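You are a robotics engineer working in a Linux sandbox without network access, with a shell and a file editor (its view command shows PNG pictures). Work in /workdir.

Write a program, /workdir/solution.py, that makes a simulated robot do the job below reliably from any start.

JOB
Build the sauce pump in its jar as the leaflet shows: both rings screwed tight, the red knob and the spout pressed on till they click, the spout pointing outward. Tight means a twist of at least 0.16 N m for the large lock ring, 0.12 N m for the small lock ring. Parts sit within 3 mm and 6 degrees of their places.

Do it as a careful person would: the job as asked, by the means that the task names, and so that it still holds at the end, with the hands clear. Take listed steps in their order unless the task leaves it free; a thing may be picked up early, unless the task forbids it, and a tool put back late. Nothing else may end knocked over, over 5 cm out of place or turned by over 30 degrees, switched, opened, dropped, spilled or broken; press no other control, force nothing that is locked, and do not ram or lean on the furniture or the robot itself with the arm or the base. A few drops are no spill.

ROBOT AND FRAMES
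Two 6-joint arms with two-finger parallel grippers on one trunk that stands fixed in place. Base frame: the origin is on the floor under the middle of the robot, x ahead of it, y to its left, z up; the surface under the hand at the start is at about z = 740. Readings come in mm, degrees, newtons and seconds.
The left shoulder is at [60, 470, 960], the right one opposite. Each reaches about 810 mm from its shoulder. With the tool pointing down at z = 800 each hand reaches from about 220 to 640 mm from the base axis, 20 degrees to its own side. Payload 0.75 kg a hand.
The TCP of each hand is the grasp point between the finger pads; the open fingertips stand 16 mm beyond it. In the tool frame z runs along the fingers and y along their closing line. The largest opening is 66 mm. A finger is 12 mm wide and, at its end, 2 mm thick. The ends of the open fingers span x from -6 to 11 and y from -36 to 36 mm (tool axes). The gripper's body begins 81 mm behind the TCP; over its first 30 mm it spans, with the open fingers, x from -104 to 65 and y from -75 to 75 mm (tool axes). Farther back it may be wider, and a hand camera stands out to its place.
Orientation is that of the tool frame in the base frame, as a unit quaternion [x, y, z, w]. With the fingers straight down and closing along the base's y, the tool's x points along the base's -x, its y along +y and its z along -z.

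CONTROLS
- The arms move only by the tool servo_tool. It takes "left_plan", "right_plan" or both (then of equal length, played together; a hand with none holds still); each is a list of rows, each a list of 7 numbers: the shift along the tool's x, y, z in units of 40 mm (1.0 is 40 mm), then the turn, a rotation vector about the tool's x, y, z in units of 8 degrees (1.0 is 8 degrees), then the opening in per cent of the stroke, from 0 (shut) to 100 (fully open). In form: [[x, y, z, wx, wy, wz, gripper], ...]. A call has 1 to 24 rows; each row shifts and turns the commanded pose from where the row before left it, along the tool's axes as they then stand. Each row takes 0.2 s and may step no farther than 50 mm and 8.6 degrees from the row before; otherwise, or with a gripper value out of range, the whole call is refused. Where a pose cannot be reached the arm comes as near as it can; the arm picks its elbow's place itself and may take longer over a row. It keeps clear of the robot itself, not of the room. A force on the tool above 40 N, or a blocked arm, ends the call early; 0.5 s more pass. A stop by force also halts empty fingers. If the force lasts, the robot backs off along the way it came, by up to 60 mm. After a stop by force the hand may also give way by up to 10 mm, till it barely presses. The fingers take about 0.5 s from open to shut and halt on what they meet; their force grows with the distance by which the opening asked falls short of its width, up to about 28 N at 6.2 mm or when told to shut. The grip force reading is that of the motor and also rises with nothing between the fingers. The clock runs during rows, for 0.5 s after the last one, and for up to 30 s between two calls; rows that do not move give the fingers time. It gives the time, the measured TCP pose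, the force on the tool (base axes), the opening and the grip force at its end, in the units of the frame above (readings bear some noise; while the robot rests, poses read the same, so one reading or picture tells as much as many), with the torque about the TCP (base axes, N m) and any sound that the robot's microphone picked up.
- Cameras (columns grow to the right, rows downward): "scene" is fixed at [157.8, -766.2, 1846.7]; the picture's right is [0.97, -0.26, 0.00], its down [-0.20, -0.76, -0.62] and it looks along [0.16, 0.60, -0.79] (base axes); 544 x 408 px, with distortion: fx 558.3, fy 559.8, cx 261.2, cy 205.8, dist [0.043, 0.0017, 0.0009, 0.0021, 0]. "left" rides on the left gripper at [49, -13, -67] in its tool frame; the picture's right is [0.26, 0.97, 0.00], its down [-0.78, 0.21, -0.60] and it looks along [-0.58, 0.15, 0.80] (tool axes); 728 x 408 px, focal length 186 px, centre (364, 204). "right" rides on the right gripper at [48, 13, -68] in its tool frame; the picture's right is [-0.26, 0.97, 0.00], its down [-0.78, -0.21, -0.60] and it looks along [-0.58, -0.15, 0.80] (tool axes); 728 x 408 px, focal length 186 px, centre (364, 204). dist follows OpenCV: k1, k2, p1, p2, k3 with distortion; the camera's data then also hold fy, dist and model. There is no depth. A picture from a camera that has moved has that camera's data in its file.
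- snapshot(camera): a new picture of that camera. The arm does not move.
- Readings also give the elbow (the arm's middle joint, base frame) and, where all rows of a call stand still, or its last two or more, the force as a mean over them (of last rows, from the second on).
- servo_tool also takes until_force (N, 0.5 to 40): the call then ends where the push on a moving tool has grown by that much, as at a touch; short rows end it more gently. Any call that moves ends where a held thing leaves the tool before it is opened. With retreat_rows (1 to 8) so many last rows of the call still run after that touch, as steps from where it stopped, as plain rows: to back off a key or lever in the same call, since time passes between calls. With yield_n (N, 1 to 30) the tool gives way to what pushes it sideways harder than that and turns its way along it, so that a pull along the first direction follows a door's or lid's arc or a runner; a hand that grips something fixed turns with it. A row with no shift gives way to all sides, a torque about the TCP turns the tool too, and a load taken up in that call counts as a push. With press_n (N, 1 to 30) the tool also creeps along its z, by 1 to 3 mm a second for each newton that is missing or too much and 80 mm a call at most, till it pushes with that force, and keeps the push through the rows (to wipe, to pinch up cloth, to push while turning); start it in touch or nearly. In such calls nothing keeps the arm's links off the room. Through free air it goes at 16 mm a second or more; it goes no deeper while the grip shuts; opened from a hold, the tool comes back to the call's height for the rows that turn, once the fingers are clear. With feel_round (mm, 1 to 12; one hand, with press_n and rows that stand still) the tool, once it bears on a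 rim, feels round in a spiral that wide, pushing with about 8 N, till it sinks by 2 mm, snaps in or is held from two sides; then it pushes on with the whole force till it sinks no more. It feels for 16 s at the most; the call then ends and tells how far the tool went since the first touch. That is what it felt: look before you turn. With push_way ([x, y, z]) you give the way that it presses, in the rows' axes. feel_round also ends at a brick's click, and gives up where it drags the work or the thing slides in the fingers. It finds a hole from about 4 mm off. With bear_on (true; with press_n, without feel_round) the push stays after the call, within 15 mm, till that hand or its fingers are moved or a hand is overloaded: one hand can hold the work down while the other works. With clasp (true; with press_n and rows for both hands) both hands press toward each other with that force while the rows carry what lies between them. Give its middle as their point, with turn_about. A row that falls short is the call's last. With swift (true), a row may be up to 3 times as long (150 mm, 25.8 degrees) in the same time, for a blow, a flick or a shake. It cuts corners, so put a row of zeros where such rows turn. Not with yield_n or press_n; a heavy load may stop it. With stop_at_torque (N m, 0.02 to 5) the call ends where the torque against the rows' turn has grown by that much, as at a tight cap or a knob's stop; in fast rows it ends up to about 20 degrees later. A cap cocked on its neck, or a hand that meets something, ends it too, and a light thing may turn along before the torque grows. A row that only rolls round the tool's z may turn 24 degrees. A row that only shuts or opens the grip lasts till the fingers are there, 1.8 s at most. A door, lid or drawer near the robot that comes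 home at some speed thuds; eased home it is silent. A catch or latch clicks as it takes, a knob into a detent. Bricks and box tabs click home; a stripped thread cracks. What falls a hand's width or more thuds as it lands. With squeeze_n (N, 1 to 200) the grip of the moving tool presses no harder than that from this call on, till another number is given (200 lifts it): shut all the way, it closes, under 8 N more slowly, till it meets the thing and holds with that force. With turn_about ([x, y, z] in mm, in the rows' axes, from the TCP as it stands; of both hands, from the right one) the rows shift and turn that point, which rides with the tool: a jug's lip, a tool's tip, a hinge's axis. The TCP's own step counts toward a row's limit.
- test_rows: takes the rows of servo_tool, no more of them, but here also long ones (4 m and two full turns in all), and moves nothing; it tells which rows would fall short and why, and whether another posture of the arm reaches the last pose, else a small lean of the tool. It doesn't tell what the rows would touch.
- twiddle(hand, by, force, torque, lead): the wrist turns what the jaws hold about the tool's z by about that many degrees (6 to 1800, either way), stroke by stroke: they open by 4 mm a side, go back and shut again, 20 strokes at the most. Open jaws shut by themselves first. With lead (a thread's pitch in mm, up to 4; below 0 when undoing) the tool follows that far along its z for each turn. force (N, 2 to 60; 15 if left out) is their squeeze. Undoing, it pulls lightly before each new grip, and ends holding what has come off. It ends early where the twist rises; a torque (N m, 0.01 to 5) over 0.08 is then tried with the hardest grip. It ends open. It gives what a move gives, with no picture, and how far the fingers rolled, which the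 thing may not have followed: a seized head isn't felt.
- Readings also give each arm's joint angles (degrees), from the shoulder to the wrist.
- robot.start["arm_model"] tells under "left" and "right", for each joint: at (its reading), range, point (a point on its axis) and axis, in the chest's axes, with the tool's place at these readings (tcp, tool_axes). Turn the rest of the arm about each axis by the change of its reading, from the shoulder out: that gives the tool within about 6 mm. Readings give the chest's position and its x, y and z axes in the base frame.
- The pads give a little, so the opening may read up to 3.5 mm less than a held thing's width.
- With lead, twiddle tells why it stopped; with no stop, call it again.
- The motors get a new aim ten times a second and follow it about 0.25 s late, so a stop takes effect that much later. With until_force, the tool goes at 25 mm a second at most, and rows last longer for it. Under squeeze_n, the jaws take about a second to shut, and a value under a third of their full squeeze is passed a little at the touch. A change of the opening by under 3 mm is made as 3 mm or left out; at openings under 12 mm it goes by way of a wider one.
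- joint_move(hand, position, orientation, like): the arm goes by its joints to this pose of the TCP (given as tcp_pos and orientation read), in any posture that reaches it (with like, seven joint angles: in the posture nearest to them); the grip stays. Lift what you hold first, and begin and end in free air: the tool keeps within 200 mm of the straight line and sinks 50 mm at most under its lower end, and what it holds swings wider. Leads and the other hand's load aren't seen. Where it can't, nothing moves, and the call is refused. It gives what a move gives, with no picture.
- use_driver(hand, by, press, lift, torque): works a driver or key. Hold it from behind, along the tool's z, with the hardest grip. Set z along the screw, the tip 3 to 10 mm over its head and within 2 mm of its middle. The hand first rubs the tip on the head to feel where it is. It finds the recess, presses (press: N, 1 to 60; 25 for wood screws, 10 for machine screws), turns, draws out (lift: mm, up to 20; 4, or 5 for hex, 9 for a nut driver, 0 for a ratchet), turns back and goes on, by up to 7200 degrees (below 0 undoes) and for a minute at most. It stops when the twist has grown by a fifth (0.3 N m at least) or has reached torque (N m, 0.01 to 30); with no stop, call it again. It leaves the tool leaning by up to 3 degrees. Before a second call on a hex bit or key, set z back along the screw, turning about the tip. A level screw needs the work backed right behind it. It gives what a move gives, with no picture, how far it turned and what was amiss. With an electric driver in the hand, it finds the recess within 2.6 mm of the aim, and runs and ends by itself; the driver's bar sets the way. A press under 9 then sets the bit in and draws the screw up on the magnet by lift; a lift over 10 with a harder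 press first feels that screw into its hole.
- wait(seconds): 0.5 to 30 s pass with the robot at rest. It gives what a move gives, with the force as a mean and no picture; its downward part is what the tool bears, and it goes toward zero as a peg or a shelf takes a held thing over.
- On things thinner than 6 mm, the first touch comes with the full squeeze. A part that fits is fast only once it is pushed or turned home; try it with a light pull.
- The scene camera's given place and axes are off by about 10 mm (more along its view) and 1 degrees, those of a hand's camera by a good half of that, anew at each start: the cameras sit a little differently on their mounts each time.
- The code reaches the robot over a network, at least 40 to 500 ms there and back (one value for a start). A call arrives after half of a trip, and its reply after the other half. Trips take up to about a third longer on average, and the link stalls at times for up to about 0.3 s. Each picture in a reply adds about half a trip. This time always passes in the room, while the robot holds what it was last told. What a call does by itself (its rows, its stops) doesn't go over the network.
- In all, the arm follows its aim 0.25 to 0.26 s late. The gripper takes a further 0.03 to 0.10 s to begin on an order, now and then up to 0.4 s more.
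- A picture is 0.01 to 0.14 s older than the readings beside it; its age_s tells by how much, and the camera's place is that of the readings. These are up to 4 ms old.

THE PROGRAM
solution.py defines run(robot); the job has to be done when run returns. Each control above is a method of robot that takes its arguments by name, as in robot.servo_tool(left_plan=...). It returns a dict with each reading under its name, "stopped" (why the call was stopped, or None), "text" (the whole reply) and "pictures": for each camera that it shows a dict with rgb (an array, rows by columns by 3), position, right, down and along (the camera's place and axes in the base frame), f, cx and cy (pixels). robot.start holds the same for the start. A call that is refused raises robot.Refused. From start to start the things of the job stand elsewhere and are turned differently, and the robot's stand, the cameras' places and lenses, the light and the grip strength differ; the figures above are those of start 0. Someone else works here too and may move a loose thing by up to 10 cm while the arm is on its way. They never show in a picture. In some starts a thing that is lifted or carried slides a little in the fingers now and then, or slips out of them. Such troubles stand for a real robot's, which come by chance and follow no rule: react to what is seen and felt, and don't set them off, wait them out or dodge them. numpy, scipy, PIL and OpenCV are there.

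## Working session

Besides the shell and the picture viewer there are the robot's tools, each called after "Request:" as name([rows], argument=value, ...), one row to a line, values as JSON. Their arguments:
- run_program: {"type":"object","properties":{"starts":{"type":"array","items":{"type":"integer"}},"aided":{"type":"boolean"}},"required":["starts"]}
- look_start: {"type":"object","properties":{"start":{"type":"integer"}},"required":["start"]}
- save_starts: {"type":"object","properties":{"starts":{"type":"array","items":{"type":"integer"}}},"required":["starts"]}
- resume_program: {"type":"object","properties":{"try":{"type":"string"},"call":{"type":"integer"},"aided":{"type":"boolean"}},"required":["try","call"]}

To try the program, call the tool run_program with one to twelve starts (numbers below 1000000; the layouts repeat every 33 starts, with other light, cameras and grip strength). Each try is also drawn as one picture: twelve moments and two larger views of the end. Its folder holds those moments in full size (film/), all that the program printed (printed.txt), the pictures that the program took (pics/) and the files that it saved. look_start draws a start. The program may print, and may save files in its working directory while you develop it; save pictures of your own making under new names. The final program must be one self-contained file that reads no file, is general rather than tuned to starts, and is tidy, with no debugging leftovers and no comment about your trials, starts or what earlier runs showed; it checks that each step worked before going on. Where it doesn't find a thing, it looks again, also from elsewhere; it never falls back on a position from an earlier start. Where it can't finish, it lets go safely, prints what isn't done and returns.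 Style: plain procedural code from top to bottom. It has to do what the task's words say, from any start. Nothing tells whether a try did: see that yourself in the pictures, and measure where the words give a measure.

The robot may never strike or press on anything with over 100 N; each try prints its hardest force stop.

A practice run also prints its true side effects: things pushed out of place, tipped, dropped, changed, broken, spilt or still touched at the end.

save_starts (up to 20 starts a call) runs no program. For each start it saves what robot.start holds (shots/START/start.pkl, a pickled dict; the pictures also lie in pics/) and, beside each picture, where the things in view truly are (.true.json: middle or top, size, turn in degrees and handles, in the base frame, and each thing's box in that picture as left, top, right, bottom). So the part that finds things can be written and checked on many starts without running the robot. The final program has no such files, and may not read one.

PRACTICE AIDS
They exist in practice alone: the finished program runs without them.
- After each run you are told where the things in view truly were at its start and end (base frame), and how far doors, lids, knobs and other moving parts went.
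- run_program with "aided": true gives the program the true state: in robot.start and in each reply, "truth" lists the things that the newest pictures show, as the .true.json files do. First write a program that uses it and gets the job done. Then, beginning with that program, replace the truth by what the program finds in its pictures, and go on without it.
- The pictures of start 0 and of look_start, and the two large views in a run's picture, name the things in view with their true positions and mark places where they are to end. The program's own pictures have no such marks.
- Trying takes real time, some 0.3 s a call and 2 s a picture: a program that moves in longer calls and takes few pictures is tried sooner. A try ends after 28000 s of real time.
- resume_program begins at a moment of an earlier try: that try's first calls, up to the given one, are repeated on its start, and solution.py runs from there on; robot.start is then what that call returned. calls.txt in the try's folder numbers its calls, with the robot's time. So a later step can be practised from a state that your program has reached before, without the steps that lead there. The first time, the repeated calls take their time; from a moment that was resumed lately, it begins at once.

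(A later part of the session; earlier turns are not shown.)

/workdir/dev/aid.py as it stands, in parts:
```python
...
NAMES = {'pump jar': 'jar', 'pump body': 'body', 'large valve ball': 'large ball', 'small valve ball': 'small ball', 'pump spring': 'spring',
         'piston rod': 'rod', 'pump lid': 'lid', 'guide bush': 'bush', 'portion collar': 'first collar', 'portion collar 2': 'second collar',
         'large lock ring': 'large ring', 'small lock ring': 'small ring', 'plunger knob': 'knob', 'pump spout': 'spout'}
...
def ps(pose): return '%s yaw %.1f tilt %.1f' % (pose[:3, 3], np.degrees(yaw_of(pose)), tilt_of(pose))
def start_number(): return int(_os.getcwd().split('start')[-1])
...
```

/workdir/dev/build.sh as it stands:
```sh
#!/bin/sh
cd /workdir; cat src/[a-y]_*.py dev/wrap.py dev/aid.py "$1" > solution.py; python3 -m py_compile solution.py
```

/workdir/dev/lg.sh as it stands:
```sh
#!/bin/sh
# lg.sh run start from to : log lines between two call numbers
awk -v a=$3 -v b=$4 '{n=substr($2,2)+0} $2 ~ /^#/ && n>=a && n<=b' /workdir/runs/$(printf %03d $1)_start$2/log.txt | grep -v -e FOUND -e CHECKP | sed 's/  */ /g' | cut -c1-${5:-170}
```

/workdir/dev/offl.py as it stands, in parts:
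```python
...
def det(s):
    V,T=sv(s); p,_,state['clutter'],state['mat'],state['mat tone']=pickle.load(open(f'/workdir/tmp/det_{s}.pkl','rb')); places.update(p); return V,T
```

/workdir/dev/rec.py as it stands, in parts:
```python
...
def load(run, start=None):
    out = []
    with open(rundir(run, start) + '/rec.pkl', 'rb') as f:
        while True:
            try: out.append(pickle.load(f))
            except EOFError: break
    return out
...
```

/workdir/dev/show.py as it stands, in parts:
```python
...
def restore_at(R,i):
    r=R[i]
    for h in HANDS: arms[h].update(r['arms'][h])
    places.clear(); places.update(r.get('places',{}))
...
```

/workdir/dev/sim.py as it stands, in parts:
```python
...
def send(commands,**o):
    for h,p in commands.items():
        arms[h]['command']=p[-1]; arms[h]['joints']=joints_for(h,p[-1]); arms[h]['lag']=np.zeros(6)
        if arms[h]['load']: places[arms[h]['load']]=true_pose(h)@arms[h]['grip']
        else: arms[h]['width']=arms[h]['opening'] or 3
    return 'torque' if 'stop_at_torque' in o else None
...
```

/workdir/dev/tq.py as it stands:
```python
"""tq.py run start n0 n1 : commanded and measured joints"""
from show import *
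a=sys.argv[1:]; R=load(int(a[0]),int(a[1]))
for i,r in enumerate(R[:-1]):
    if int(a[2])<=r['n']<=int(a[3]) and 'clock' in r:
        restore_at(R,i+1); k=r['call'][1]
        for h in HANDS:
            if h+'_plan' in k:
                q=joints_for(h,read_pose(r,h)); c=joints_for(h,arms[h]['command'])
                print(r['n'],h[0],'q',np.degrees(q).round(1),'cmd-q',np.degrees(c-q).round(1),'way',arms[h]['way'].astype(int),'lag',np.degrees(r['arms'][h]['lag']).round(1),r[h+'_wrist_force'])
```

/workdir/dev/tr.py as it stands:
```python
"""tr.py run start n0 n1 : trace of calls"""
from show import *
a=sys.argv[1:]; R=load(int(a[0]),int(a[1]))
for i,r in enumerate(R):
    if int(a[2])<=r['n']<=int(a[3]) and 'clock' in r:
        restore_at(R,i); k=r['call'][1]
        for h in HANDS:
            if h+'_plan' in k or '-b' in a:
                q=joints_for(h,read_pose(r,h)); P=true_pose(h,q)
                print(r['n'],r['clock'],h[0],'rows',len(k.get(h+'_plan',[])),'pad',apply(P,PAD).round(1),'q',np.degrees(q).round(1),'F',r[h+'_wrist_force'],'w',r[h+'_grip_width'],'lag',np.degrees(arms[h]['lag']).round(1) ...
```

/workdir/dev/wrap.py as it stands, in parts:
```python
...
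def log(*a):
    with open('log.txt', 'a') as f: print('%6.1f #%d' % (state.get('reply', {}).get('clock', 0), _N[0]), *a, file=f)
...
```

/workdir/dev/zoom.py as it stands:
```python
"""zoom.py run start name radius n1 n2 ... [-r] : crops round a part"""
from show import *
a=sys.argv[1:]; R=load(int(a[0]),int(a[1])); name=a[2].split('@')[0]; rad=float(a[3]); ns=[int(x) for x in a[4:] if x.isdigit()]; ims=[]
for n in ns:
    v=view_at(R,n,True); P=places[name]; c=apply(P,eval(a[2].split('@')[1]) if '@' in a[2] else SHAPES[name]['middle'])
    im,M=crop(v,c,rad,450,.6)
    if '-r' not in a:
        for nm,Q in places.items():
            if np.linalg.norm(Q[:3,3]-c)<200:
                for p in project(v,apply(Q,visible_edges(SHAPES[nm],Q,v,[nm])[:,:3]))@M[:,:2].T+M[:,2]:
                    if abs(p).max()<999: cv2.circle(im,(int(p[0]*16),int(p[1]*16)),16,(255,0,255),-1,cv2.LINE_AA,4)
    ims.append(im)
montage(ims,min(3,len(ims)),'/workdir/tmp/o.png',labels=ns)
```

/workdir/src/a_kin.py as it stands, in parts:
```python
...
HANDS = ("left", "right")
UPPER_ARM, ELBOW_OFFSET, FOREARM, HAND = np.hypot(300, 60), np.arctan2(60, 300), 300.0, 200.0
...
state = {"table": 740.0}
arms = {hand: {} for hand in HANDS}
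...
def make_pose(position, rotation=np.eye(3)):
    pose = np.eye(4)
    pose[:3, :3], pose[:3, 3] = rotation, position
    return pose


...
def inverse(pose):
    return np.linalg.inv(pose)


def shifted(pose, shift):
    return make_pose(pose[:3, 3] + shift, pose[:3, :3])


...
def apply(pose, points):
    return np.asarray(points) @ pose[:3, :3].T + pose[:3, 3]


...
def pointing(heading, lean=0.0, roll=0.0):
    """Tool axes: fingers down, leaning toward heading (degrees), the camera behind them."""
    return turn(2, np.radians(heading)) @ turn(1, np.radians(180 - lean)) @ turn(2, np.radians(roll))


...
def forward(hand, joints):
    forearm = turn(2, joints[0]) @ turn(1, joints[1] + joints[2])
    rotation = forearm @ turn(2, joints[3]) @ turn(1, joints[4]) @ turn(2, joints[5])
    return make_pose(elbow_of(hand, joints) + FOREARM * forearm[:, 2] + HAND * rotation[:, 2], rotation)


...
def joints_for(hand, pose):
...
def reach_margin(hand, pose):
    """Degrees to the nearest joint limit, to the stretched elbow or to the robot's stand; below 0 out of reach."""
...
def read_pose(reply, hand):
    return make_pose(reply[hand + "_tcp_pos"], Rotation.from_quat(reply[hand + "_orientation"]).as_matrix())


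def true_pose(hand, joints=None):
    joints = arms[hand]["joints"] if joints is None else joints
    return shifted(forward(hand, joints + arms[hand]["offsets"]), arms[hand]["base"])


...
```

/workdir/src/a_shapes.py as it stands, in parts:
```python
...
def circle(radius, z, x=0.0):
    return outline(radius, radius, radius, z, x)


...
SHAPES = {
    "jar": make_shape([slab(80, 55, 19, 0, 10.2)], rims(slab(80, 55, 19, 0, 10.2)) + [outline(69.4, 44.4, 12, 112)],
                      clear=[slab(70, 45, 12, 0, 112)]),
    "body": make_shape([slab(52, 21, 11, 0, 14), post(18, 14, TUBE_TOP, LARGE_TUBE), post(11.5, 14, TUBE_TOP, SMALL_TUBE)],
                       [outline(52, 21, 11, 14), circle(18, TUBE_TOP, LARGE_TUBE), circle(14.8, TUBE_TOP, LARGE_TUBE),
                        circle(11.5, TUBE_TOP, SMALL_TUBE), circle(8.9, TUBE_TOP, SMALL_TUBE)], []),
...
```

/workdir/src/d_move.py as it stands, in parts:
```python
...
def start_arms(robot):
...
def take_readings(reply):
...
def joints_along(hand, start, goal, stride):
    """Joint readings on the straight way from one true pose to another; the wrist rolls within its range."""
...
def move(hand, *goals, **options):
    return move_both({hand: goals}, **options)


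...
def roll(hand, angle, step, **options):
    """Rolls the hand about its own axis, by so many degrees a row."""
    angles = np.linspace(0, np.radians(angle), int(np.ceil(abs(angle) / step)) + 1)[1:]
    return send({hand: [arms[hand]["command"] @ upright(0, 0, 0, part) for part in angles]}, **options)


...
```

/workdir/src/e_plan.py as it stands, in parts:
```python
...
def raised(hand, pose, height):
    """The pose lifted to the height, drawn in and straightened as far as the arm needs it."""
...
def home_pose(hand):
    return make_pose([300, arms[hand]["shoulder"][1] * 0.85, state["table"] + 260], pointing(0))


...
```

```bash
cd /workdir; cp -r src tmp/src_038; grep -h -e GATE -e SEAT -e felt -e pushed runs/038_start*/log.txt | grep -v -e "GATE body" -e ball -e spring | awk '{$1="";print}' | sed 's/  */ /g' | grep -e collar -e knob -e spout -e pushed -e felt -e ring | cut -c1-110 | python3 -c "
import sys
L=[l.strip() for l in sys.stdin]
print('\n'.join(l for l in L if 'pushed' not in l or 'snap' in l or ' 29 ' in l))"
```

```text
#332 GATE large ring 197.5 err [ 1.04 1.15 -1.74] tilt 0 lean 32
#338 GATE large ring 136 err [ 0.41 0.25 -1.44] tilt 1 lean 32
#340 felt 120.2 [-1.3 -4.6 4. ]
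#346 SEAT large ring 7.4 tilt 0.9
#384 SEAT large ring 1.9 tilt 0.3
#403 GATE small ring 132.0 err [-1.78 0.38 0.99] tilt 1 lean 23
#410 SEAT small ring 5.9 tilt 0.1
#452 SEAT small ring 0.0 tilt 0.5
#476 GATE first collar 197.5 err [-0.22 0.71 0.09] tilt 1 lean 10
#483 SEAT first collar -1.2 tilt 0.2
#501 GATE second collar 197.5 err [-0.37 -0.29 -0.33] tilt 1 lean 34
#508 SEAT second collar 1.2 tilt 0.2
#527 GATE spout 132.0 err [1.2 0.67 1.51] tilt 5 lean -58
#546 pushed 26 None snap 106.48302267837744 [ 1.9 -1.4 25.8]
#552 SEAT spout -2.6 tilt 0.4
#574 GATE knob 197.5 err [ 1.77 -0.04 -2.09] tilt 2 lean 31
#579 pushed 16 None snap 188.12547359444272 [ 0.7 1.7 17.5]
#585 SEAT knob 0.8 tilt 0.5
#296 GATE large ring 197.5 err [-1.87 -0.26 1.57] tilt 0 lean 32
#301 GATE large ring 136 err [-2.28 -0.91 0.97] tilt 0 lean 32
#308 SEAT large ring 5.6 tilt 0.4
#344 SEAT large ring 0.8 tilt 0.6
#367 GATE small ring 132.0 err [-1.81 0.8 2.5 ] tilt 0 lean 24
#369 felt 115.8 [-1.1 -1.6 1.6]
#375 SEAT small ring 5.2 tilt 0.7
#431 SEAT small ring 0.9 tilt 0.4
#449 GATE first collar 197.5 err [-2.09 0.31 3.3 ] tilt 2 lean -2
#456 SEAT first collar -1.3 tilt 0.0
#479 GATE second collar 197.5 err [-2.47 -0.57 2.08] tilt 2 lean 22
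#481 felt 157.7 [-1.8 3. 3.6]
#487 SEAT second collar 1.9 tilt 0.3
#528 GATE spout 132.0 err [-1.28 -0.14 0.99] tilt 3 lean -74
#531 felt 129.1 [-1.2 0.3 4.7]
#308 GATE large ring 197.5 err [ 1.01 0.24 -0.19] tilt 2 lean 10
#312 GATE large ring 136 err [ 0.2 -0.12 -0.43] tilt 2 lean 10
#319 SEAT large ring 6.1 tilt 0.4
#356 SEAT large ring 0.1 tilt 0.8
#374 GATE small ring 132.0 err [0.49 0.46 1.02] tilt 1 lean -14
#381 SEAT small ring 6.0 tilt 0.2
#423 SEAT small ring -0.5 tilt 0.4
#445 GATE first collar 197.5 err [-1.34 -0.64 2.08] tilt 2 lean 11
#452 SEAT first collar -0.7 tilt 0.1
#469 GATE second collar 197.5 err [ 0.06 -0.42 2.06] tilt 1 lean -1
#476 SEAT second collar -1.0 tilt 0.1
#521 GATE spout 132.0 err [0.29 0.34 2.32] tilt 3 lean -85
#523 felt 114.7 [-1.1 0.1 2.7]
#540 pushed 23 None snap 108.37332550929068 [-0.5 1.6 22.6]
#546 SEAT spout -3.5 tilt 0.7
#564 GATE knob 197.5 err [-0.1 0.81 -0.6 ] tilt 0 lean -0
#569 pushed 16 None snap 185.92238362865805 [-0.5 -0.5 18.1]
#575 SEAT knob 0.5 tilt 0.6
#309 GATE large ring 197.5 err [-1.77 -0.01 2.18] tilt 1 lean 24
#315 GATE large ring 136 err [-1.82 0.71 2.2 ] tilt 1 lean 24
#322 SEAT large ring 4.0 tilt 0.1
#358 SEAT large ring 0.8 tilt 0.8
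#381 GATE small ring 132.0 err [-1.06 0.37 -0.1 ] tilt 1 lean 33
#388 SEAT small ring 6.3 tilt 0.5
#423 SEAT small ring 0.9 tilt 0.3
#446 GATE first collar 197.5 err [-2.85 -1.5 1.24] tilt 1 lean 34
#453 SEAT first collar 1.0 tilt 0.1
#473 GATE second collar 197.5 err [-2.98 -0.39 4.65] tilt 2 lean 14
#481 SEAT second collar 0.5 tilt 0.2
#520 GATE spout 132.0 err [-0.95 0.06 0.16] tilt 3 lean -67
#538 pushed 20 None snap 114.50895249883138 [ 0.7 -1.6 20.6]
#544 SEAT spout -3.6 tilt 0.9
#565 GATE knob 197.5 err [ 0.04 1.72 -0.3 ] tilt 0 lean -30
#570 pushed 16 None snap 186.54117877627152 [ 1.9 2.7 17.4]
#576 SEAT knob 1.1 tilt 0.2
#294 GATE large ring 197.5 err [-0.25 1.06 -1.96] tilt 1 lean 11
#302 GATE large ring 136 err [-0.22 0.33 -1.58] tilt 2 lean 11
#310 SEAT large ring 8.1 tilt 0.6
#346 SEAT large ring -0.2 tilt 0.9
#364 GATE small ring 132.0 err [-1.64 -0.65 1.43] tilt 2 lean 22
#371 SEAT small ring 5.9 tilt 0.6
#428 SEAT small ring -0.1 tilt 0.3
#448 GATE first collar 197.5 err [-2.81 0.15 1.59] tilt 2 lean 21
#455 SEAT first collar 0.6 tilt 0.2
#478 GATE second collar 197.5 err [-1.96 0.89 0.95] tilt 2 lean 23
#481 felt 198.0 [ 0.3 -0.3 0.8]
#263 GATE large ring 197.5 err [-1.13 -0.66 0.64] tilt 1 lean 23
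#271 GATE large ring 136 err [-0.68 -0.09 -0.31] tilt 1 lean 23
#278 SEAT large ring 6.7 tilt 1.1
#315 SEAT large ring 2.4 tilt 0.4
#337 GATE small ring 132.0 err [-0.98 -0.14 1.68] tilt 2 lean 11
#344 SEAT small ring 6.2 tilt 0.9
#382 SEAT small ring 0.3 tilt 0.3
#404 GATE first collar 197.5 err [-3.56 -0.83 2.59] tilt 2 lean 26
#411 SEAT first collar -0.3 tilt 0.5
#429 GATE second collar 197.5 err [-1.12 -1.12 0.23] tilt 1 lean 24
#436 SEAT second collar 1.1 tilt 0.1
#455 GATE spout 132.0 err [-1.57 0.96 1.05] tilt 3 lean -68
#475 pushed 20 None snap 115.78906282672847 [ 1.7 -0.1 26.7]
#481 SEAT spout -0.6 tilt 0.4
#503 GATE knob 197.5 err [-0.78 0.1 -0.31] tilt 1 lean 23
#508 pushed 16 None snap 186.06467564130116 [ 2. 5. 20.]
#514 SEAT knob -0.2 tilt 0.3
```

View /workdir/runs/038_start99/film.png

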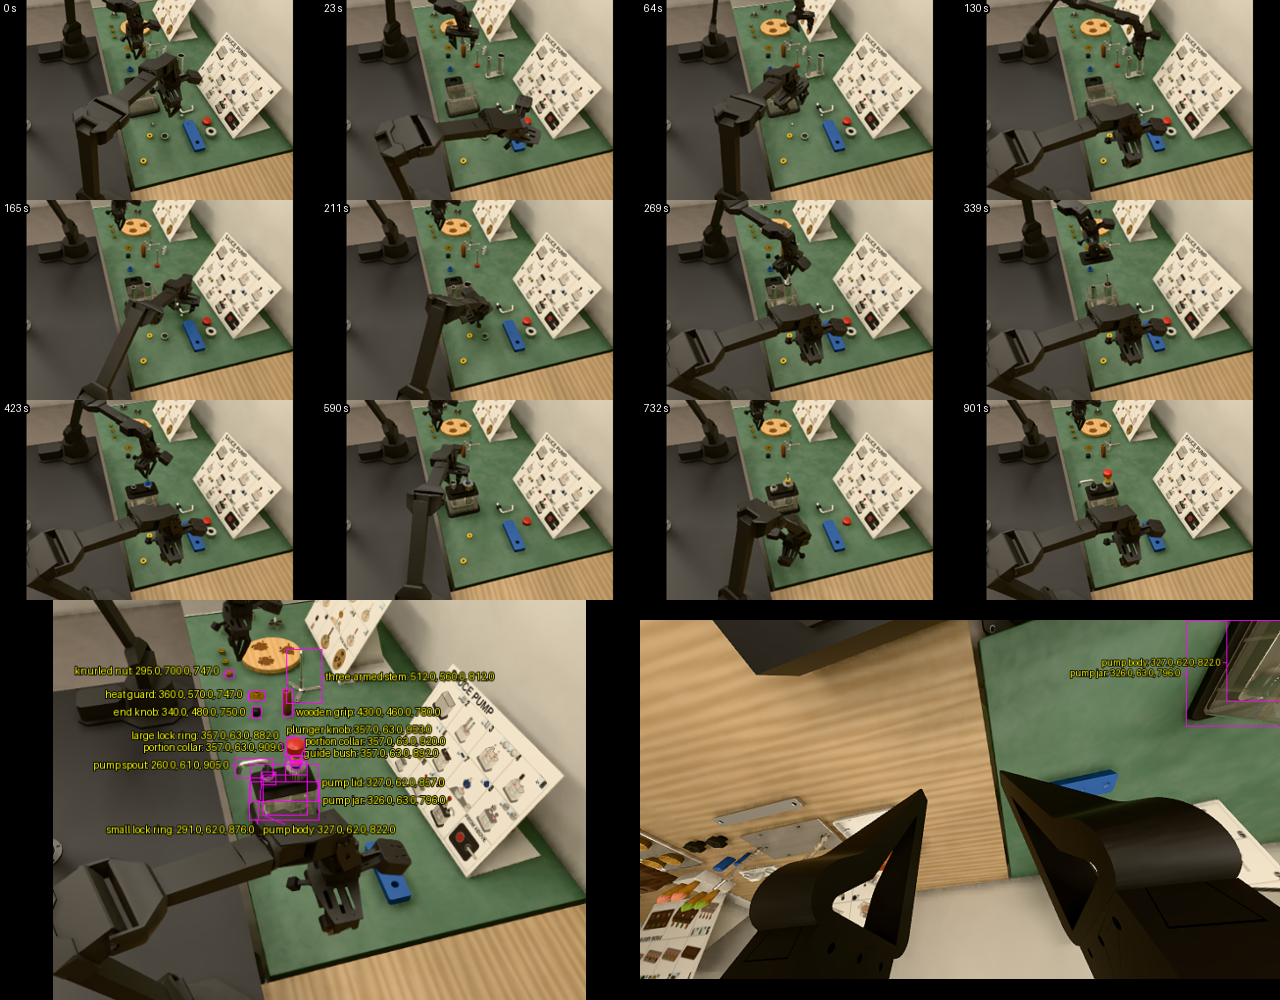

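```bash
cd /workdir; dev/lg.sh 38 107 460 482 200 | grep -v truth; cd dev; python3 tr.py 38 107 474 482; cd ..; dev/lg.sh 38 103 510 532 200; cd dev;  python3 tr.py 38 103 524 532; python3 zoom.py 38 107 'rod@(0,0,110)' 45 472 474 455 
```

```text
 643.7 #461 refit second collar [ 248. -164.59 740.84] yaw 0.0 tilt 0.0 moved [-0.28 0. 0.28] share 0.55 n 86
 643.7 #461 sighted second collar share 0.55 colour 0.48
 646.7 #464 settled 0 [0.71 0.78 0.62]
 647.6 #465 width 22.7 33.6
 649.0 #467 in hand second collar [-0.6 -0.17 -0.5 ] [-0.13 -2.06 0.1 ] share 0.63 n 72
 653.7 #469 in hand second collar [-0.12 -0.28 1.11] [-0.12 0.24 0.1 ] share 0.51 n 72
 653.7 #469 pump [270.28 47.03 757.14] yaw -92.5 tilt 0.0 moved [-0.33 2.11 2.39] share 0.41 n 273
 653.7 #469 pump [270.15 47.06 757.23] yaw -92.6 tilt 0.0 moved [-0.02 -0.13 0.09] share 0.38 n 139
 653.7 #469 refit rod [271.53 77.61 840.98] yaw -32.4 tilt 0.3 moved [-0.04 0.22 0.09] share 0.32 n 31
 656.1 #471 in hand second collar [-0.3 -0.14 0.46] [0.01 0.67 0. ] share 0.45 n 71
 656.1 #471 pump [269.99 47.19 757.56] yaw -92.5 tilt 0.0 moved [-0.12 -0.17 0.33] share 0.43 n 503
 656.1 #471 pump [269.78 47.21 757.72] yaw -92.6 tilt 0.0 moved [-0.01 -0.21 0.16] share 0.41 n 255
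 656.1 #471 refit rod [271.25 77.79 841.58] yaw -32.4 tilt 0.3 moved [0.05 0.06 0.11] share 0.51 n 56
 663.1 #478 settled 3 [-1.18 -1.84 -4.6 ]
 663.1 #478 GATE second collar 197.5 err [-1.96 0.89 0.95] tilt 2 lean 23
 664.3 #479 past gate 197.4 [ 0.4 1.7 14.2]
 664.3 #480 >> servo_tool None ['the right tool went since the first touch: [-0.7, -1.2, 0.0]']
 681.0 #481 >> servo_tool stopped in row 5 (right hand): the force on the tool changed by as much as was asked; the commanded pose now lies on the row's line, as far along as the tool got ["stopped in
 682.5 #481 felt 198.0 [ 0.3 -0.3 0.8]
 682.5 #481 Traceback (most recent call last):
 682.5 #481 real time 951
474 659.3 r rows 2 pad [269.   74.  964.4] q [71.  31.1 63.8 -5.9 60.6 16. ] F [0.6, 1.8, 3.2] w 22.7 lag [ 0.1  0.9 -2.   0.3  1.7 -0.2]
475 660.2 r rows 2 pad [268.3  72.1 964.7] q [71.  31.4 63.  -5.9 62.1 15.9] F [-2.2, -5.3, -0.1] w 22.7 lag [ 0.   0.8 -2.   0.4  1.7 -0.1]
476 661.2 r rows 2 pad [270.9  74.6 964.7] q [70.9 31.4 63.2 -6.  61.  16.2] F [1.6, 4.8, 0.5] w 22.7 lag [-0.   1.  -2.   0.4  1.6 -0.1]
477 662.2 r rows 2 pad [270.4  73.2 964.7] q [70.9 31.4 63.2 -6.  61.5 16.1] F [-2.1, -5.8, -0.2] w 22.7 lag [ 0.1  0.8 -2.   0.4  1.5 -0.1]
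478 663.1 r rows 2 pad [269.1  74.5 964.7] q [71.2 31.4 63.3 -6.3 61.2 16.5] F [2.0, 6.0, 1.0] w 22.7 lag [ 0.1  1.  -2.   0.4  1.9 -0.1]
479 664.3 r rows 3 pad [269.8  77.3 964.1] q [71.2 31.1 64.3 -6.5 59.2 16.8] F [0.4, 1.7, 14.2] w 22.7 lag [ 0.   0.9 -2.   0.6  1.8 -0.3]
480 681.0 r rows 4 pad [268.7  75.5 964.4] q [71.3 31.6 62.9 -6.6 61.3 17.2] F [-1.0, -4.5, 6.2] w 22.7 lag [ 0.   0.9 -2.   0.6  1.8 -0.3]
481 682.5 r rows 24 pad [269.7  77.2 964.7] q [71.3 31.8 62.6 -6.8 61.1 17.2] F [0.3, -0.3, 0.8] w 22.7 lag [ 0.   0.9 -2.   0.6  1.8 -0.3]
 744.1 #511 refit spout [383.9 193.05 753.86] yaw -17.3 tilt 99.1 moved [-0.98 -2.35 -4. ] share 0.44 n 167
 744.1 #511 sighted spout share 0.44 colour 0.76
 744.1 #511 truth spout [409.0, 154.0, 751.0] yaw -17.0 tilt 101
 745.5 #513 refit spout [384.57 193.02 754.15] yaw -17.8 tilt 99.4 moved [ 0.66 0.25 -0.21] share 0.46 n 181
 745.5 #513 sighted spout share 0.46 colour 0.75
 745.5 #513 truth spout [409.0, 154.0, 751.0] yaw -17.0 tilt 101
 748.8 #516 settled 0 [-0.02 -0.01 0.32]
 749.8 #517 width 21.6 32.8
 751.2 #519 in hand spout [-0.42 0.48 -1.13] [0.06 0.28 0.35] share 0.36 n 203
 764.9 #523 in hand spout [ 1.23 -0.35 -2.09] [-0.18 1.93 0.2 ] share 0.32 n 204
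 764.9 #523 pump [310.85 -49.36 757.82] yaw 91.6 tilt 0.0 moved [-1.7 0.14 0.46] share 0.52 n 102
 764.9 #523 pump [310.92 -49.3 757.86] yaw 91.6 tilt 0.0 moved [ 0.06 -0.07 0.03] share 0.59 n 57
 766.3 #525 in hand spout [-0.01 -0.08 -0.23] [-0.15 0.04 0.05] share 0.34 n 206
 766.3 #525 pump [310.96 -49.2 757.89] yaw 91.7 tilt 0.0 moved [ 0.1 -0.04 0.03] share 0.48 n 212
 766.3 #525 pump [311. -49.07 757.91] yaw 91.5 tilt 0.0 moved [ 0.13 -0.05 0.03] share 0.55 n 123
 769.5 #528 settled 0 [-0.37 0.07 -0.12]
 769.5 #528 GATE spout 132.0 err [-1.28 -0.14 0.99] tilt 3 lean -74
 769.5 #529 >> servo_tool None ["left hand out of reach, approached as far as the arm can: row 2 (row 2: the arm would meet the robot's body; short by 3.0 mm and 0.0 degrees)"]
 770.5 #529 past gate 129.9 [ 0.2 -0.7 1.6]
 770.5 #530 >> servo_tool None ["left hand out of reach, approached as far as the arm can: row 1, 2, 3, 4 (row 1: the arm would meet the robot's body; short by 0.0 mm and 0.0 degrees)"]
 788.4 #531 felt 129.1 [-1.2 0.3 4.7]
 788.4 #531 truth spout [331.0, 18.0, 919.0] yaw 60.0 tilt 3
 788.4 #531 Traceback (most recent call last):
 788.4 #531 real time 1073
524 766.3 l rows 3 pad [313.2 -14.2 930.1] q [-79.5  26.5 109.4 108.6  51.2  43.3] F [-0.8, 3.1, 0.9] w 21.6 lag [ 0.  -0.4  0.  -0.2 -0.1  0.1]
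526 767.6 l rows 2 pad [313.2 -14.4 924.8] q [-79.5  27.2 109.2 108.6  51.4  43.3] F [0.0, 4.0, 0.7] w 21.6 lag [-0.  -0.3  0.  -0.3 -0.1  0.4]
527 768.5 l rows 2 pad [313.2 -14.1 921.7] q [-79.6  27.7 109.2 108.8  51.8  42.8] F [0.3, 0.8, 1.8] w 21.6 lag [-0.  -0.4  0.1 -0.2 -0.1  0.3]
528 769.5 l rows 2 pad [312.3 -14.1 916.9] q [-79.7  28.4 109.3 109.1  52.1  42.1] F [1.2, -0.1, 1.0] w 21.6 lag [-0.  -0.4  0.2 -0.1 -0.2  0.1]
529 770.5 l rows 4 pad [311.8 -14.1 909.9] q [-79.7  29.3 109.4 109.9  52.3  40.8] F [0.2, -0.7, 1.6] w 21.6 lag [ 0.  -0.4  0.3 -0.  -0.3  0. ]
530 783.1 l rows 4 pad [312.1 -13.9 909.2] q [-79.7  29.5 109.5 110.2  52.7  40.4] F [1.1, -0.3, 4.0] w 21.6 lag [ 0.  -0.4  0.3 -0.  -0.3  0. ]
531 788.4 l rows 24 pad [312.1 -13.8 909.1] q [-79.7  29.5 109.6 110.5  52.7  40.1] F [-1.2, 0.3, 4.7] w 21.6 lag [ 0.  -0.4  0.3 -0.  -0.3  0. ]Traceback (most recent call last):
  File "/workdir/dev/zoom.py", line 5, in <module>
    v=view_at(R,n,True); P=places[name]; c=apply(P,eval(a[2].split('@')[1]) if '@' in a[2] else SHAPES[name]['middle'])
  File "/workdir/dev/show.py", line 12, in view_at
    h=[c for c in R[i]['pictures'] if c!='scene'][0]
      ~~~~~~~~~~~~~~~~~~~~~~~~~~~~~~~~~~~~~~~~~~~^^^
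IndexError: list index out of range
```

```bash
cd /workdir/dev; cat > t45.py <<'E'
from show import *
import re, collections
C=collections.Counter()
for s in (99,100,103,104,106,107):
    R=load(38,s); last={h:0 for h in HANDS}
    for r in R:
        if r.get('stopped'): C[re.sub(r'row \d+ \(\w+ hand\)','',r['stopped'])]+=1
        if s==107 and 'clock' in r:
            ev=r.get('stopped') or ('out of reach' in r['text'] and re.findall(r'out of reach.*',r['text'])[0])
            for h in HANDS:
                big=abs(np.degrees(r['arms'][h]['lag'])).max()>1.6
                if big!=last[h] or ev and h+'_plan' in r['call'][1]: print(r['n'],r['tag'],h,np.degrees(r['arms'][h]['lag']).round(1),str(ev)[:200])
                last[h]=big
for k in C: print(C[k],k)
E
python3 t45.py; python3 tq.py 38 107 420 432 | cut -c1-150;  python3 tq.py 38 107 456 466| cut -c1-150; cat e10.py | grep -n joint_move
```

```text
420 l q [-66.8  33.6  73.6   2.6  71.  -55.9] cmd-q [-0.   0.1 -0.1  0.1  0.2  2.3] way [ 1 -1  1  1 -1 -1] lag [-0.3 -0.2 -0.1 -0.3  0.1  1. ] [-1.0,
421 l q [-66.8  33.6  73.5   2.8  71.  -54.8] cmd-q [ 0.   0.1 -0.1 -0.1  0.1  2.7] way [ 1 -1  1  1 -1 -1] lag [-0.3 -0.2 -0.1 -0.3  0.1  1. ] [-2.1,
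422 l q [-66.8  33.6  73.6   2.8  71.  -54. ] cmd-q [ 0.   0.1 -0.1 -0.1  0.2  3.4] way [ 1 -1  1  1 -1 -1] lag [-0.3 -0.2 -0.1 -0.3  0.1  1. ] [0.0, 
423 l q [-66.8  33.6  73.6   2.8  70.7 -51.7] cmd-q [ 0.   0.1 -0.2 -0.1  0.4  1.1] way [ 1 -1  1  1 -1 -1] lag [-0.3 -0.2 -0.1 -0.3  0.1  1. ] [-0.1,
424 l q [ -66.8   33.6   73.6    2.7   70.7 -159.6] cmd-q [-0.   0.1 -0.2  0.   0.5  0.5] way [ 1 -1 -1  1  1 -1] lag [-0.3 -0.2 -0.1 -0.3  0.1  1. ] 
425 l q [ -67.    31.1   69.4    2.7   76.9 -160. ] cmd-q [-0.  -0.8 -1.  -0.3  1.1  1.3] way [ 1 -1 -1  1  1 -1] lag [-0.3 -0.2 -0.1 -0.3  0.1  1. ] 
427 l q [ -64.6   22.4   81.5    2.4   73.3 -157.1] cmd-q [-0.1 -0.8 -0.   0.1  0.5  0.9] way [ 1 -1  1  1 -1  1] lag [-0.2 -0.1 -0.6 -0.4  0.7  1.3] 
429 l q [-33.9  45.8  74.5  21.8  39.4 -51.9] cmd-q [ -30.8  -24.2    6.9  -19.3   34.4 -104.3] way [ 1  1  1  1 -1 -1] lag [-0.2 -0.1 -0.5 -0.2  0.7 
430 l q [-33.9  45.9  74.6  21.8  39.3 -51.8] cmd-q [-0.2  1.2 -1.4  0.1  0.5  1.5] way [ 1  1  1  1 -1 -1] lag [-0.2 -0.1 -0.5 -0.2  0.7  0.9] [2.0, 
432 l q [-34.2  47.2  74.1  22.   38.6 -51.8] cmd-q [-0.1  1.1 -1.9  0.5  0.3  1.4] way [-1  1 -1  1 -1 -1] lag [-0.2  0.5 -1.3 -0.1  0.8  1.4] [-4.5,
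456 l q [-16.  -19.9 122.    0.9  76.7 -20.7] cmd-q [-0.8  2.  -1.7  1.4  0.4 -0.1] way [ 1  1  1  1 -1 -1] lag [ 0.   0.3 -1.1 -0.1  1.1  0.7] [0.3, 
457 r q [  46.2   25.6  115.8   30.6   47.1 -125.5] cmd-q [-29.6 -45.1   4.5 -30.5  29.2 143.6] way [ 1  1 -1  1 -1 -1] lag [ 0.9  0.3 -1.  -0.4  0.7 
458 r q [  46.2   25.9  115.6   31.    47.1 -126. ] cmd-q [ 0.2  0.6 -1.4 -0.4  1.   0.9] way [ 1  1 -1  1 -1 -1] lag [ 0.9  0.3 -1.  -0.4  0.7  0.7] 
460 r q [  45.8   26.5  115.6   31.1   46.3 -126.3] cmd-q [ 0.   0.8 -0.6 -0.   0.9  0.7] way [-1  1  1  1 -1 -1] lag [ 0.4 -0.1 -0.9 -0.5  0.9  0.9] 
462 r q [  45.4   28.1  115.6   32.    45.7 -127.9] cmd-q [ 0.4  0.5 -0.4 -0.4  0.2  1.1] way [-1  1 -1  1 -1 -1] lag [ 0.2 -0.2 -0.8 -0.3  0.9  0.9] 
463 r q [  45.4   29.5  115.2   32.6   44.9 -128.3] cmd-q [ 0.4  0.4 -1.  -0.4  0.3  0.8] way [ 1  1  1  1 -1 -1] lag [ 0.4 -0.3 -0.6 -0.5  0.4  1.2] 
464 r q [  45.4   30.   115.3   33.1   44.1 -129.2] cmd-q [ 0.5  0.6 -0.4 -0.5  0.6  1.2] way [ 1  1  1  1 -1 -1] lag [ 0.4 -0.5 -0.5 -0.5  0.4  1. ] 
465 r q [  45.4   30.1  115.3   33.1   44.2 -129.2] cmd-q [ 0.6  0.5 -0.4 -0.5  0.5  1.2] way [ 1 -1  1 -1  1  1] lag [ 0.4 -0.4 -0.6 -0.6  0.6  1.2] 
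466 r q [  45.4   26.   115.4   30.9   47.6 -126.1] cmd-q [ 0.6 -0.7 -0.5 -0.5  0.8  1.1] way [ 1 -1  1 -1  1  1] lag [ 0.4 -0.4 -0.6 -0.6  0.6  1.2] 
22:        take_readings(robot.joint_move(hand=hand, position=P[:3,3].tolist(), orientation=Rotation.from_matrix(P[:3,:3]).as_quat().tolist(), like=state['reply'][hand + '_joint angles']))Traceback (most recent call last):
  File "/workdir/dev/t45.py", line 11, in <module>
    big=abs(np.degrees(r['arms'][h]['lag'])).max()>1.6
                       ~~~~~~~~~~~~^^^^^^^
KeyError: 'lag'
```

```bash
cd /workdir; cat > dev/e19.py <<'E'
def jm(hand, P):
    r = take_readings(state['robot'].joint_move(hand=hand, position=P[:3,3].tolist(), orientation=Rotation.from_matrix(P[:3,:3]).as_quat().tolist(), like=state['reply'][hand + '_joint angles']))
    arms[hand]['command'] = P; log('jm', ps(P), '->', ps(true_pose(hand)), np.degrees(joints_for(hand, P) - arms[hand]['joints']))
def tour(h, tag):
    s = 1 if h == 'left' else -1
    for P in (make_pose([330, s*300, 1000], pointing(0)), make_pose([450, s*200, 950], pointing(-s*40, 20, s*90)), make_pose([400, s*300, 980], pointing(-s*20, 10, -s*60))):
        send({h: [forward(h, j) for j in joints_along(h, arms[h]['command'], P, 30)] + [P, P]}); log(tag, true_pose(h)[:3, 3] - P[:3, 3], np.degrees(joints_for(h, P) - arms[h]['joints']))
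def main(robot):
    start_arms(robot)
    for h in HANDS: move(h, home_pose(h))
    h = 'left'
    tour(h, 'first'); tour(h, 'base')
    for k in range(3):
        c = arms[h]['command']
        if k == 0: st = send({h: [c @ make_pose([0, 0, -30])]}, until_force=0.5)
        if k == 1: st = roll(h, 200, 20, stop_at_torque=0.02)
        if k == 2: st = send({h: [shifted(c, [0, 0, 10 * i]) for i in range(1, 9)]}, until_force=0.5)
        log('stop', st); tour(h, 'stopped')
        jm(h, forward(h, arms[h]['joints'])); a = true_pose(h); send({h: [arms[h]['command']] * 3}); log('drift', true_pose(h)[:3, 3] - a[:3, 3])
        tour(h, 'resync')
    move(h, home_pose(h))
    rng = np.random.default_rng(start_number()); out = []
    while len(out) < 400:
        h = HANDS[rng.integers(2)]
        pose = make_pose([rng.uniform(220, 420), rng.uniform(-250, 250), rng.uniform(800, 1000)], pointing(rng.uniform(0, 360), rng.choice([-1, 1]) * rng.uniform(35, 100)))
        w = pose[:3, 3] - HAND * pose[:3, 2]
        if reach_margin(h, pose) < 1 or w[0] > 230: continue
        rows = []; last = arms[h]['command']
        for j in joints_along(h, true_pose(h), shifted(raised(h, pose, 1050), [60, 0, 0]), 100)[::3] + [joints_for(h, pose)]:
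            p = forward(h, j); st = inverse(last) @ p; last = p
            rows.append([*(st[:3, 3] / 40).tolist(), *(np.degrees(Rotation.from_matrix(st[:3, :3]).as_rotvec()) / 8).tolist(), 100.0])
        try: r = robot._r.test_rows(**{h + '_plan': rows})
        except Exception as e: log('ref', e); continue
        out.append((h, pose, len(rows), r['text']))
    _pk.dump(out, open('probe.pkl', 'wb'))
E
dev/build.sh dev/e19.py; sed -i "s/big=abs(np.degrees(r\['arms'\]\[h\]\['lag'\]))/big=abs(np.degrees(r['arms'][h].get('lag',0)))/" dev/t45.py; cd dev; python3 t45.py | cut -c1-220
```

```text
254 put bush right [ 0.   0.5 -1.6  0.4  1.1  0.4] False
255 put bush right [-0.  -0.1 -1.1  0.5  0.4  0.2] False
335 screw large ring left [-0.1 -0.  -0.2 -0.2  0.1  0. ] stopped in row 10 (left hand): the torque grew by the amount asked; the commanded pose is now the measured one
418 screw small ring left [-0.3 -0.2 -0.1 -0.3  0.1  1. ] stopped in row 9 (left hand): the torque grew by the amount asked; the commanded pose is now the measured one
435 pick first collar left [-0.   0.7 -1.8  0.2  0.8  1.7] False
442 put first collar left [-0.1  0.4 -1.5  0.2  1.1  0.8] False
472 put second collar right [ 0.   0.5 -2.   0.4  1.2 -0.2] False
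481 put second collar right [ 0.   0.9 -2.   0.6  1.8 -0.3] stopped in row 5 (right hand): the force on the tool changed by as much as was asked; the commanded pose now lies on the row's line, as far along as the tool go
12 stopped in : the torque grew by the amount asked; the commanded pose is now the measured one
4 stopped in : it sank and bears again, or is held from two sides; the commanded pose is now the measured one
1 stopped in : the force on the tool changed by as much as was asked; the commanded pose now lies on the row's line, as far along as the tool got
```

Request:
run_program(starts=[2], aided=true)

```text
start 2: the program ran to its end; ended at 192 s after 444 calls; force stops 0; side effects: none; picture: runs/039_start2/film.png
truly, at the start (base frame, mm): pump jar middle [420.0, -275.0, 796.0], turned 0.0 degrees; pump body middle [630.0, 218.0, 806.0], turned -119.0 degrees; large valve ball middle [310.0, -124.0, 749.0], turned 103.0 degrees; small valve ball middle [382.0, -4.0, 747.0], turned 173.0 degrees; pump spring middle [499.0, 367.0, 762.0], turned -110.0 degrees; piston rod middle [443.0, 363.0, 798.0], turned 122.0 degrees; pump lid middle [487.0, 206.0, 751.0], turned -99.0 degrees; guide bush middle [365.0, 114.0, 751.0], turned 23.0 degrees; portion collar middle [388.0, 170.0, 745.0], turned 94.0 degrees; portion collar middle [481.0, -184.0, 745.0], turned 86.0 degrees; large lock ring middle [555.0, 41.0, 754.0], turned 54.0 degrees; small lock ring middle [617.0, -54.0, 747.0], turned -78.0 degrees; plunger knob middle [434.0, 62.0, 751.0], turned -109.0 degrees; pump spout middle [487.0, -93.0, 751.0], turned -33.0 degrees; drying block middle [605.0, -170.0, 750.0], turned -90.0 degrees
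truly, at the end (base frame, mm): pump jar middle [420.0, -275.0, 796.0], turned 0.0 degrees; pump body middle [630.0, 218.0, 806.0], turned -119.0 degrees; large valve ball middle [310.0, -124.0, 749.0], turned 103.0 degrees; small valve ball middle [382.0, -4.0, 747.0], turned 173.0 degrees; pump spring middle [499.0, 367.0, 762.0], turned -110.0 degrees; piston rod middle [443.0, 363.0, 798.0], turned 122.0 degrees; pump lid middle [487.0, 206.0, 751.0], turned -99.0 degrees; guide bush middle [365.0, 114.0, 751.0], turned 23.0 degrees; portion collar middle [388.0, 170.0, 745.0], turned 94.0 degrees; portion collar middle [481.0, -184.0, 745.0], turned 86.0 degrees; large lock ring middle [555.0, 41.0, 754.0], turned 54.0 degrees; small lock ring middle [617.0, -54.0, 747.0], turned -78.0 degrees; plunger knob middle [434.0, 62.0, 751.0], turned -109.0 degrees; pump spout middle [487.0, -93.0, 751.0], turned -33.0 degrees; end knob middle [440.0, 480.0, 750.0], turned 90.0 degrees; wooden grip middle [530.0, 460.0, 780.0], turned 90.0 degrees
```

```bash
cd /workdir; cut -c1-200 runs/039_start2/log.txt | head -60
```

```text
   6.1 #3 first [-5.3  0.8  1.9] [ 0.11  1.08 -0.79  0.46 -0.14  0.12]
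  10.8 #4 first [-2.1  1.9  0.6] [-0.1   0.61 -0.79  0.17  0.33  0.07]
  17.1 #6 first [ 0.7 -2.2 -3.1] [-0.2  -0.43 -0.1   0.94  0.58 -0.86]
  19.4 #7 base [ 2.2 -0.8 -2.5] [-0.21 -0.45 -0.    0.2   0.57  0.09]
  24.0 #8 base [-4.6  3.1  1.4] [-0.2   1.04 -1.21  0.62  0.11 -0.41]
  30.3 #10 base [ 0.6 -0.9 -2.7] [-0.33 -0.34 -0.12  0.86  0.42 -0.75]
  30.3 #11    >> servo_tool stopped in row 1 (left hand): the force on the tool changed by as much as was asked; the commanded pose now lies on the row's line, as far along as the tool got ["stopped i
  31.4 #11 stop stopped in row 1 (left hand): the force on the tool changed by as much as was asked; the commanded pose now lies on the row's line, as far along as the tool got
  33.7 #12 stopped [ 3.9 -0.1 -4. ] [-0.23 -0.87  0.17 -0.2   0.58  0.5 ]
  38.4 #13 stopped [-2.3  5.3 -2.4] [-0.13  0.44 -0.98 -0.75  0.02  0.82]
  44.7 #15 stopped [ 1.  -2.  -5.2] [ 0.22 -0.79 -0.05 -0.06  0.52  0.3 ]
  45.5 #16 jm [401.  298.  974.8] yaw -139.6 tilt 170.3 -> [400.4 298.5 973.5] yaw -139.6 tilt 170.5 [ 0.01 -0.08 -0.14 -0.08 -0.03  0.05]
  46.8 #17 drift [-0.2  0.1 -0.2]
  49.1 #18 resync [ 0.6 -0.2 -6.8] [ 0.17 -1.05 -0.18 -0.32  0.22  0.47]
  53.7 #19 resync [-3.   3.5 -7.5] [-0.21 -0.37 -0.68  0.17 -0.27 -0.3 ]
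  60.0 #21 resync [ -1.   -0.9 -10.2] [ 0.13 -1.27 -0.34  0.13  0.25 -0.27]
  63.9 #22 stop None
  69.3 #23 stopped [ 0.2  0.5 -7.2] [-0.11 -1.15 -0.16  0.03 -0.03 -0.12]
  74.0 #24 stopped [-2.8  2.7 -8. ] [-0.16 -0.46 -0.68  0.23 -0.09 -0.28]
  80.3 #26 stopped [ -0.8  -0.9 -10. ] [ 0.11 -1.29 -0.27  0.13  0.21 -0.29]
  81.2 #27 jm [399.2 299.1 970. ] yaw -140.1 tilt 171.4 -> [398.9 299.1 968.9] yaw -140.1 tilt 171.6 [ 0.06 -0.16  0.   -0.09 -0.09  0.1 ]
  82.5 #28 drift [-0.2  0.1 -0.4]
  84.8 #29 resync [ 2.9  1.7 -6.5] [-0.52 -1.1  -0.07 -0.03  0.34 -0.17]
  89.4 #30 resync [-2.7  3.9 -7.4] [-0.17 -0.52 -0.37 -0.16 -0.73  0.24]
  95.7 #32 resync [ -0.9   0.7 -10.1] [-0.06 -1.2  -0.4   0.07  0.16 -0.33]
  95.7 #33    >> servo_tool stopped in row 1 (left hand): the force on the tool changed by as much as was asked; the commanded pose now lies on the row's line, as far along as the tool got ["stopped i
  96.8 #33 stop stopped in row 1 (left hand): the force on the tool changed by as much as was asked; the commanded pose now lies on the row's line, as far along as the tool got
  99.1 #34 stopped [ 1.   0.8 -3.6] [ 0.04 -0.22 -0.46 -0.42  0.69  0.71]
 103.8 #35 stopped [-2.3  4.1 -1.2] [ 0.03  0.48 -0.83 -0.87 -0.01  1.04]
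 110.1 #37 stopped [ 0.9 -0.8 -3.9] [ 0.01 -0.45 -0.22  0.07  0.62 -0.07]
 111.0 #38 jm [400.9 299.2 976.1] yaw -139.7 tilt 170.1 -> [400.2 299.5 975.1] yaw -139.7 tilt 170.1 [ 0.05  0.03 -0.23 -0.1   0.11  0.09]
 112.2 #39 drift [-0.2  0.1 -0.3]
 114.5 #40 resync [ 2.5 -0.5 -7.7] [-0.01 -1.48  0.12 -0.25  0.26  0.4 ]
 119.1 #41 resync [-4.3  2.6 -8.6] [ 0.11 -0.49 -0.67 -0.27 -0.44  0.61]
 125.4 #43 resync [ 0.  -2.1 -8.8] [ 0.22 -1.35  0.02  0.12  0.14 -0.28]
 127.5 #44 real time 206
```

```bash
cd /workdir/dev; cat > t40.py <<'E'
from show import *
import re, collections
det(99)
for h in HANDS: arms[h].update(offsets=np.zeros(6),base=np.zeros(3))
D=pickle.load(open('../runs/039_start2/probe.pkl','rb'))
C=collections.Counter(); out=[]
for h,P,n,t in D:
    why=set(re.findall(r'row (\d+): ([^;]*);',t)); last=[w for r,w in why if int(r)==n]
    C[tuple(last)]+=1
    out.append((h,P,bool(last) and 'body' in last[0], bool(last)))
print(C)
im=np.full((500,1400,3),255,np.uint8)
for h,P,bad,any_ in out:
    w=P[:3,3]-200*P[:3,2]; s=1 if h=='left' else -1
    c=(0,0,255) if bad else (255,0,0) if any_ else (0,160,0)
    if bad: print(h,w.round(),np.degrees(joints_for(h,P)).round(),reach_margin(h,P).round(1))
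    cv2.circle(im,(int(450-w[1]*s),int(490-w[0]*2)),3,c,-1)
    cv2.circle(im,(int(900+w[0]*2),int(490-(w[2]-800)*1.4)),3,c,-1)
for x in range(0,250,50): cv2.line(im,(0,490-2*x),(880,490-2*x),(200,200,200)); cv2.line(im,(int(900+2*x),0),(int(900+2*x),700),(200,200,200))
for y in range(-400,401,100): cv2.line(im,(450-y,0),(450-y,700),(200,200,200))
for z in range(800,1150,50): cv2.line(im,(900,int(490-1.4*(z-800))),(1400,int(490-1.4*(z-800))),(200,200,200))
cv2.imwrite('../tmp/o.png',im); pickle.dump(out,open('../tmp/probe2.pkl','wb'))
E
python3 t40.py | head -50
```

```text
Counter({(): 368, ("the arm would meet the robot's body",): 22, ('joint 4 at its end (1 is at the shoulder)',): 5, ("the arm can't take that pose from this posture",): 2, ('joint 6 at its end (1 is at the shoulder)',): 2, ('joint 4, 6 at its end (1 is at the shoulder)',): 1})
left [ 87.  17. 939.] [-87.  40.  94. 123.  63.  37.] 27.6
left [159. 140. 801.] [-73.  53. 114. 102.  95.  13.] 10.0
left [151.  28. 948.] [-78.  39.  95.  48. 118.  33.] 4.6
left [ 88. 156. 925.] [-85.  28. 128. 121.  83.  21.] 39.9
left [ 71.  63. 954.] [-89.  32. 107. 110.  66.  38.] 35.5
right [ 121. -168.  964.] [  79.   20.  130. -137.   40.  -23.] 2.5
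left [197.  -4. 798.] [-74.  66.  73. 152.  63.  18.] 1.8
left [170.  93. 772.] [-74.  61.  99. 123.  88.  17.] 7.2
left [188.  -5. 811.] [-75.  64.  75.  78.  97.  40.] 4.1
left [ 72.   8. 958.] [-88.  39.  92. 105.  50.  49.] 28.9
right [  58. -186.  933.] [  90.   23.  135. -105.   60.  157.] 2.5
left [ 186. -104.  956.] [-78.  65.  40.  43.  42. 118.] 1.4
right [175.  26. 840.] [ 77.  62.  72. -72.  97. -44.] 1.9
left [204.  16. 811.] [-72.  62.  81. 124.  65.  31.] 6.1
left [202. -27. 830.] [-74.  65.  68. 135.  60.  32.] 3.4
right [  43. -230.  926.] [ 94.  22. 144. -92.  99. -14.] 24.0
left [186.  66. 806.] [ -73.   57.   95.   92.   90. -152.] 10.7
left [ 69. -66. 907.] [-89.  57.  66. 109.  70.  53.] 10.6
right [168. -54. 814.] [  75.   56.   94. -102.   85.  152.] 11.5
left [ 88. 306. 967.] [-80.   4. 159. 110.  61.  17.] 4.8
left [114. -43. 955.] [-84.  48.  74. 121.  38.  47.] 20.0
left [124. 307. 974.] [-69.   3. 157. 139.  37.  16.] 1.8
```

```bash
cd /workdir/dev; cat > slips.py <<'E'
"""slips.py run : in-hand motion by the truth"""
from show import *
import os
run=int(sys.argv[1])
for d in sorted(glob.glob('../runs/%03d_start*'%run)):
    s=int(d.split('start')[-1]); R=load(run,s); prev={h:None for h in HANDS}; n=0; t0=0
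    for i,r in enumerate(R[1:],1):
        if 'clock' not in r or not r.get('truth'): continue
        restore_at(R,i)
        for h in HANDS:
            name=arms[h]['load']
            if not name: prev[h]=None; continue
            T=true_pose(h,joints_for(h,read_pose(r,h))); m=apply(T@arms[h]['grip'],SHAPES[name]['middle'])
            ts=[t for t in r['truth'] if NAMES.get(t['name'])==name or 'collar' in name and 'collar' in t['name']]
            if not ts: continue
            t=min(ts,key=lambda t:np.linalg.norm(t['centre']-m)); c=np.array(t['centre'],float)
            if prev[h] is None: n+=1; t0=r['clock']; prev[h]=(apply(inverse(T),c),t['tilt'],T); continue
            p,tl,T0=prev[h]; dz=(c-apply(T,p))[2]
            if abs(dz)>3 and name!='spout' or abs(dz)>6: print(s,r['n'],r['tag'],'after %.1f s'%(r['clock']-t0),'dz %.1f'%dz,'tilt',tl,t['tilt'],'F',r[h+'_wrist_force'])
            prev[h]=(apply(inverse(T),c),t['tilt'],T)
    print(s,'picks',n)
E
for r in 35 36 38; do python3 slips.py $r; done
```

```text
100 picks 2
103 picks 11
104 picks 3
99 150 put spring after 6.8 s dz -14.3 tilt 0 2 F [-3.1, 2.2, -1.0]
99 209 put lid after 5.1 s dz -6.6 tilt 0 1 F [-0.4, -0.7, -3.3]
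99 picks 9
100 picks 8
102 59 park spout after 2.8 s dz -96.5 tilt 100 101 F [-2.1, -2.1, -0.3]
102 picks 1
103 picks 10
104 picks 10
106 253 put lid after 5.8 s dz -4.8 tilt 0 7 F [0.6, 0.3, 1.0]
106 picks 10
107 picks 0
108 188 put body after 6.3 s dz -6.3 tilt 1 8 F [-3.9, 5.0, -5.7]
108 picks 11
99 160 put rod after 12.6 s dz 5.6 tilt 3 4 F [-0.6, 1.7, 24.2]
99 161 put rod after 13.9 s dz 5.7 tilt 4 4 F [-3.1, 4.8, 20.7]
99 165 put rod after 19.4 s dz 18.8 tilt 6 31 F [-0.3, -1.7, 6.1]
99 166 put rod after 21.1 s dz 3.4 tilt 31 33 F [-3.0, 5.3, 26.4]
99 picks 6
100 picks 16
103 98 put body after 4.1 s dz -4.6 tilt 1 7 F [-5.5, 6.2, -5.5]
103 picks 14
104 picks 17
106 picks 17
107 picks 12
99 423 put second collar after 6.6 s dz -4.0 tilt 0 2 F [-0.3, -0.1, 0.6]
99 picks 14
```

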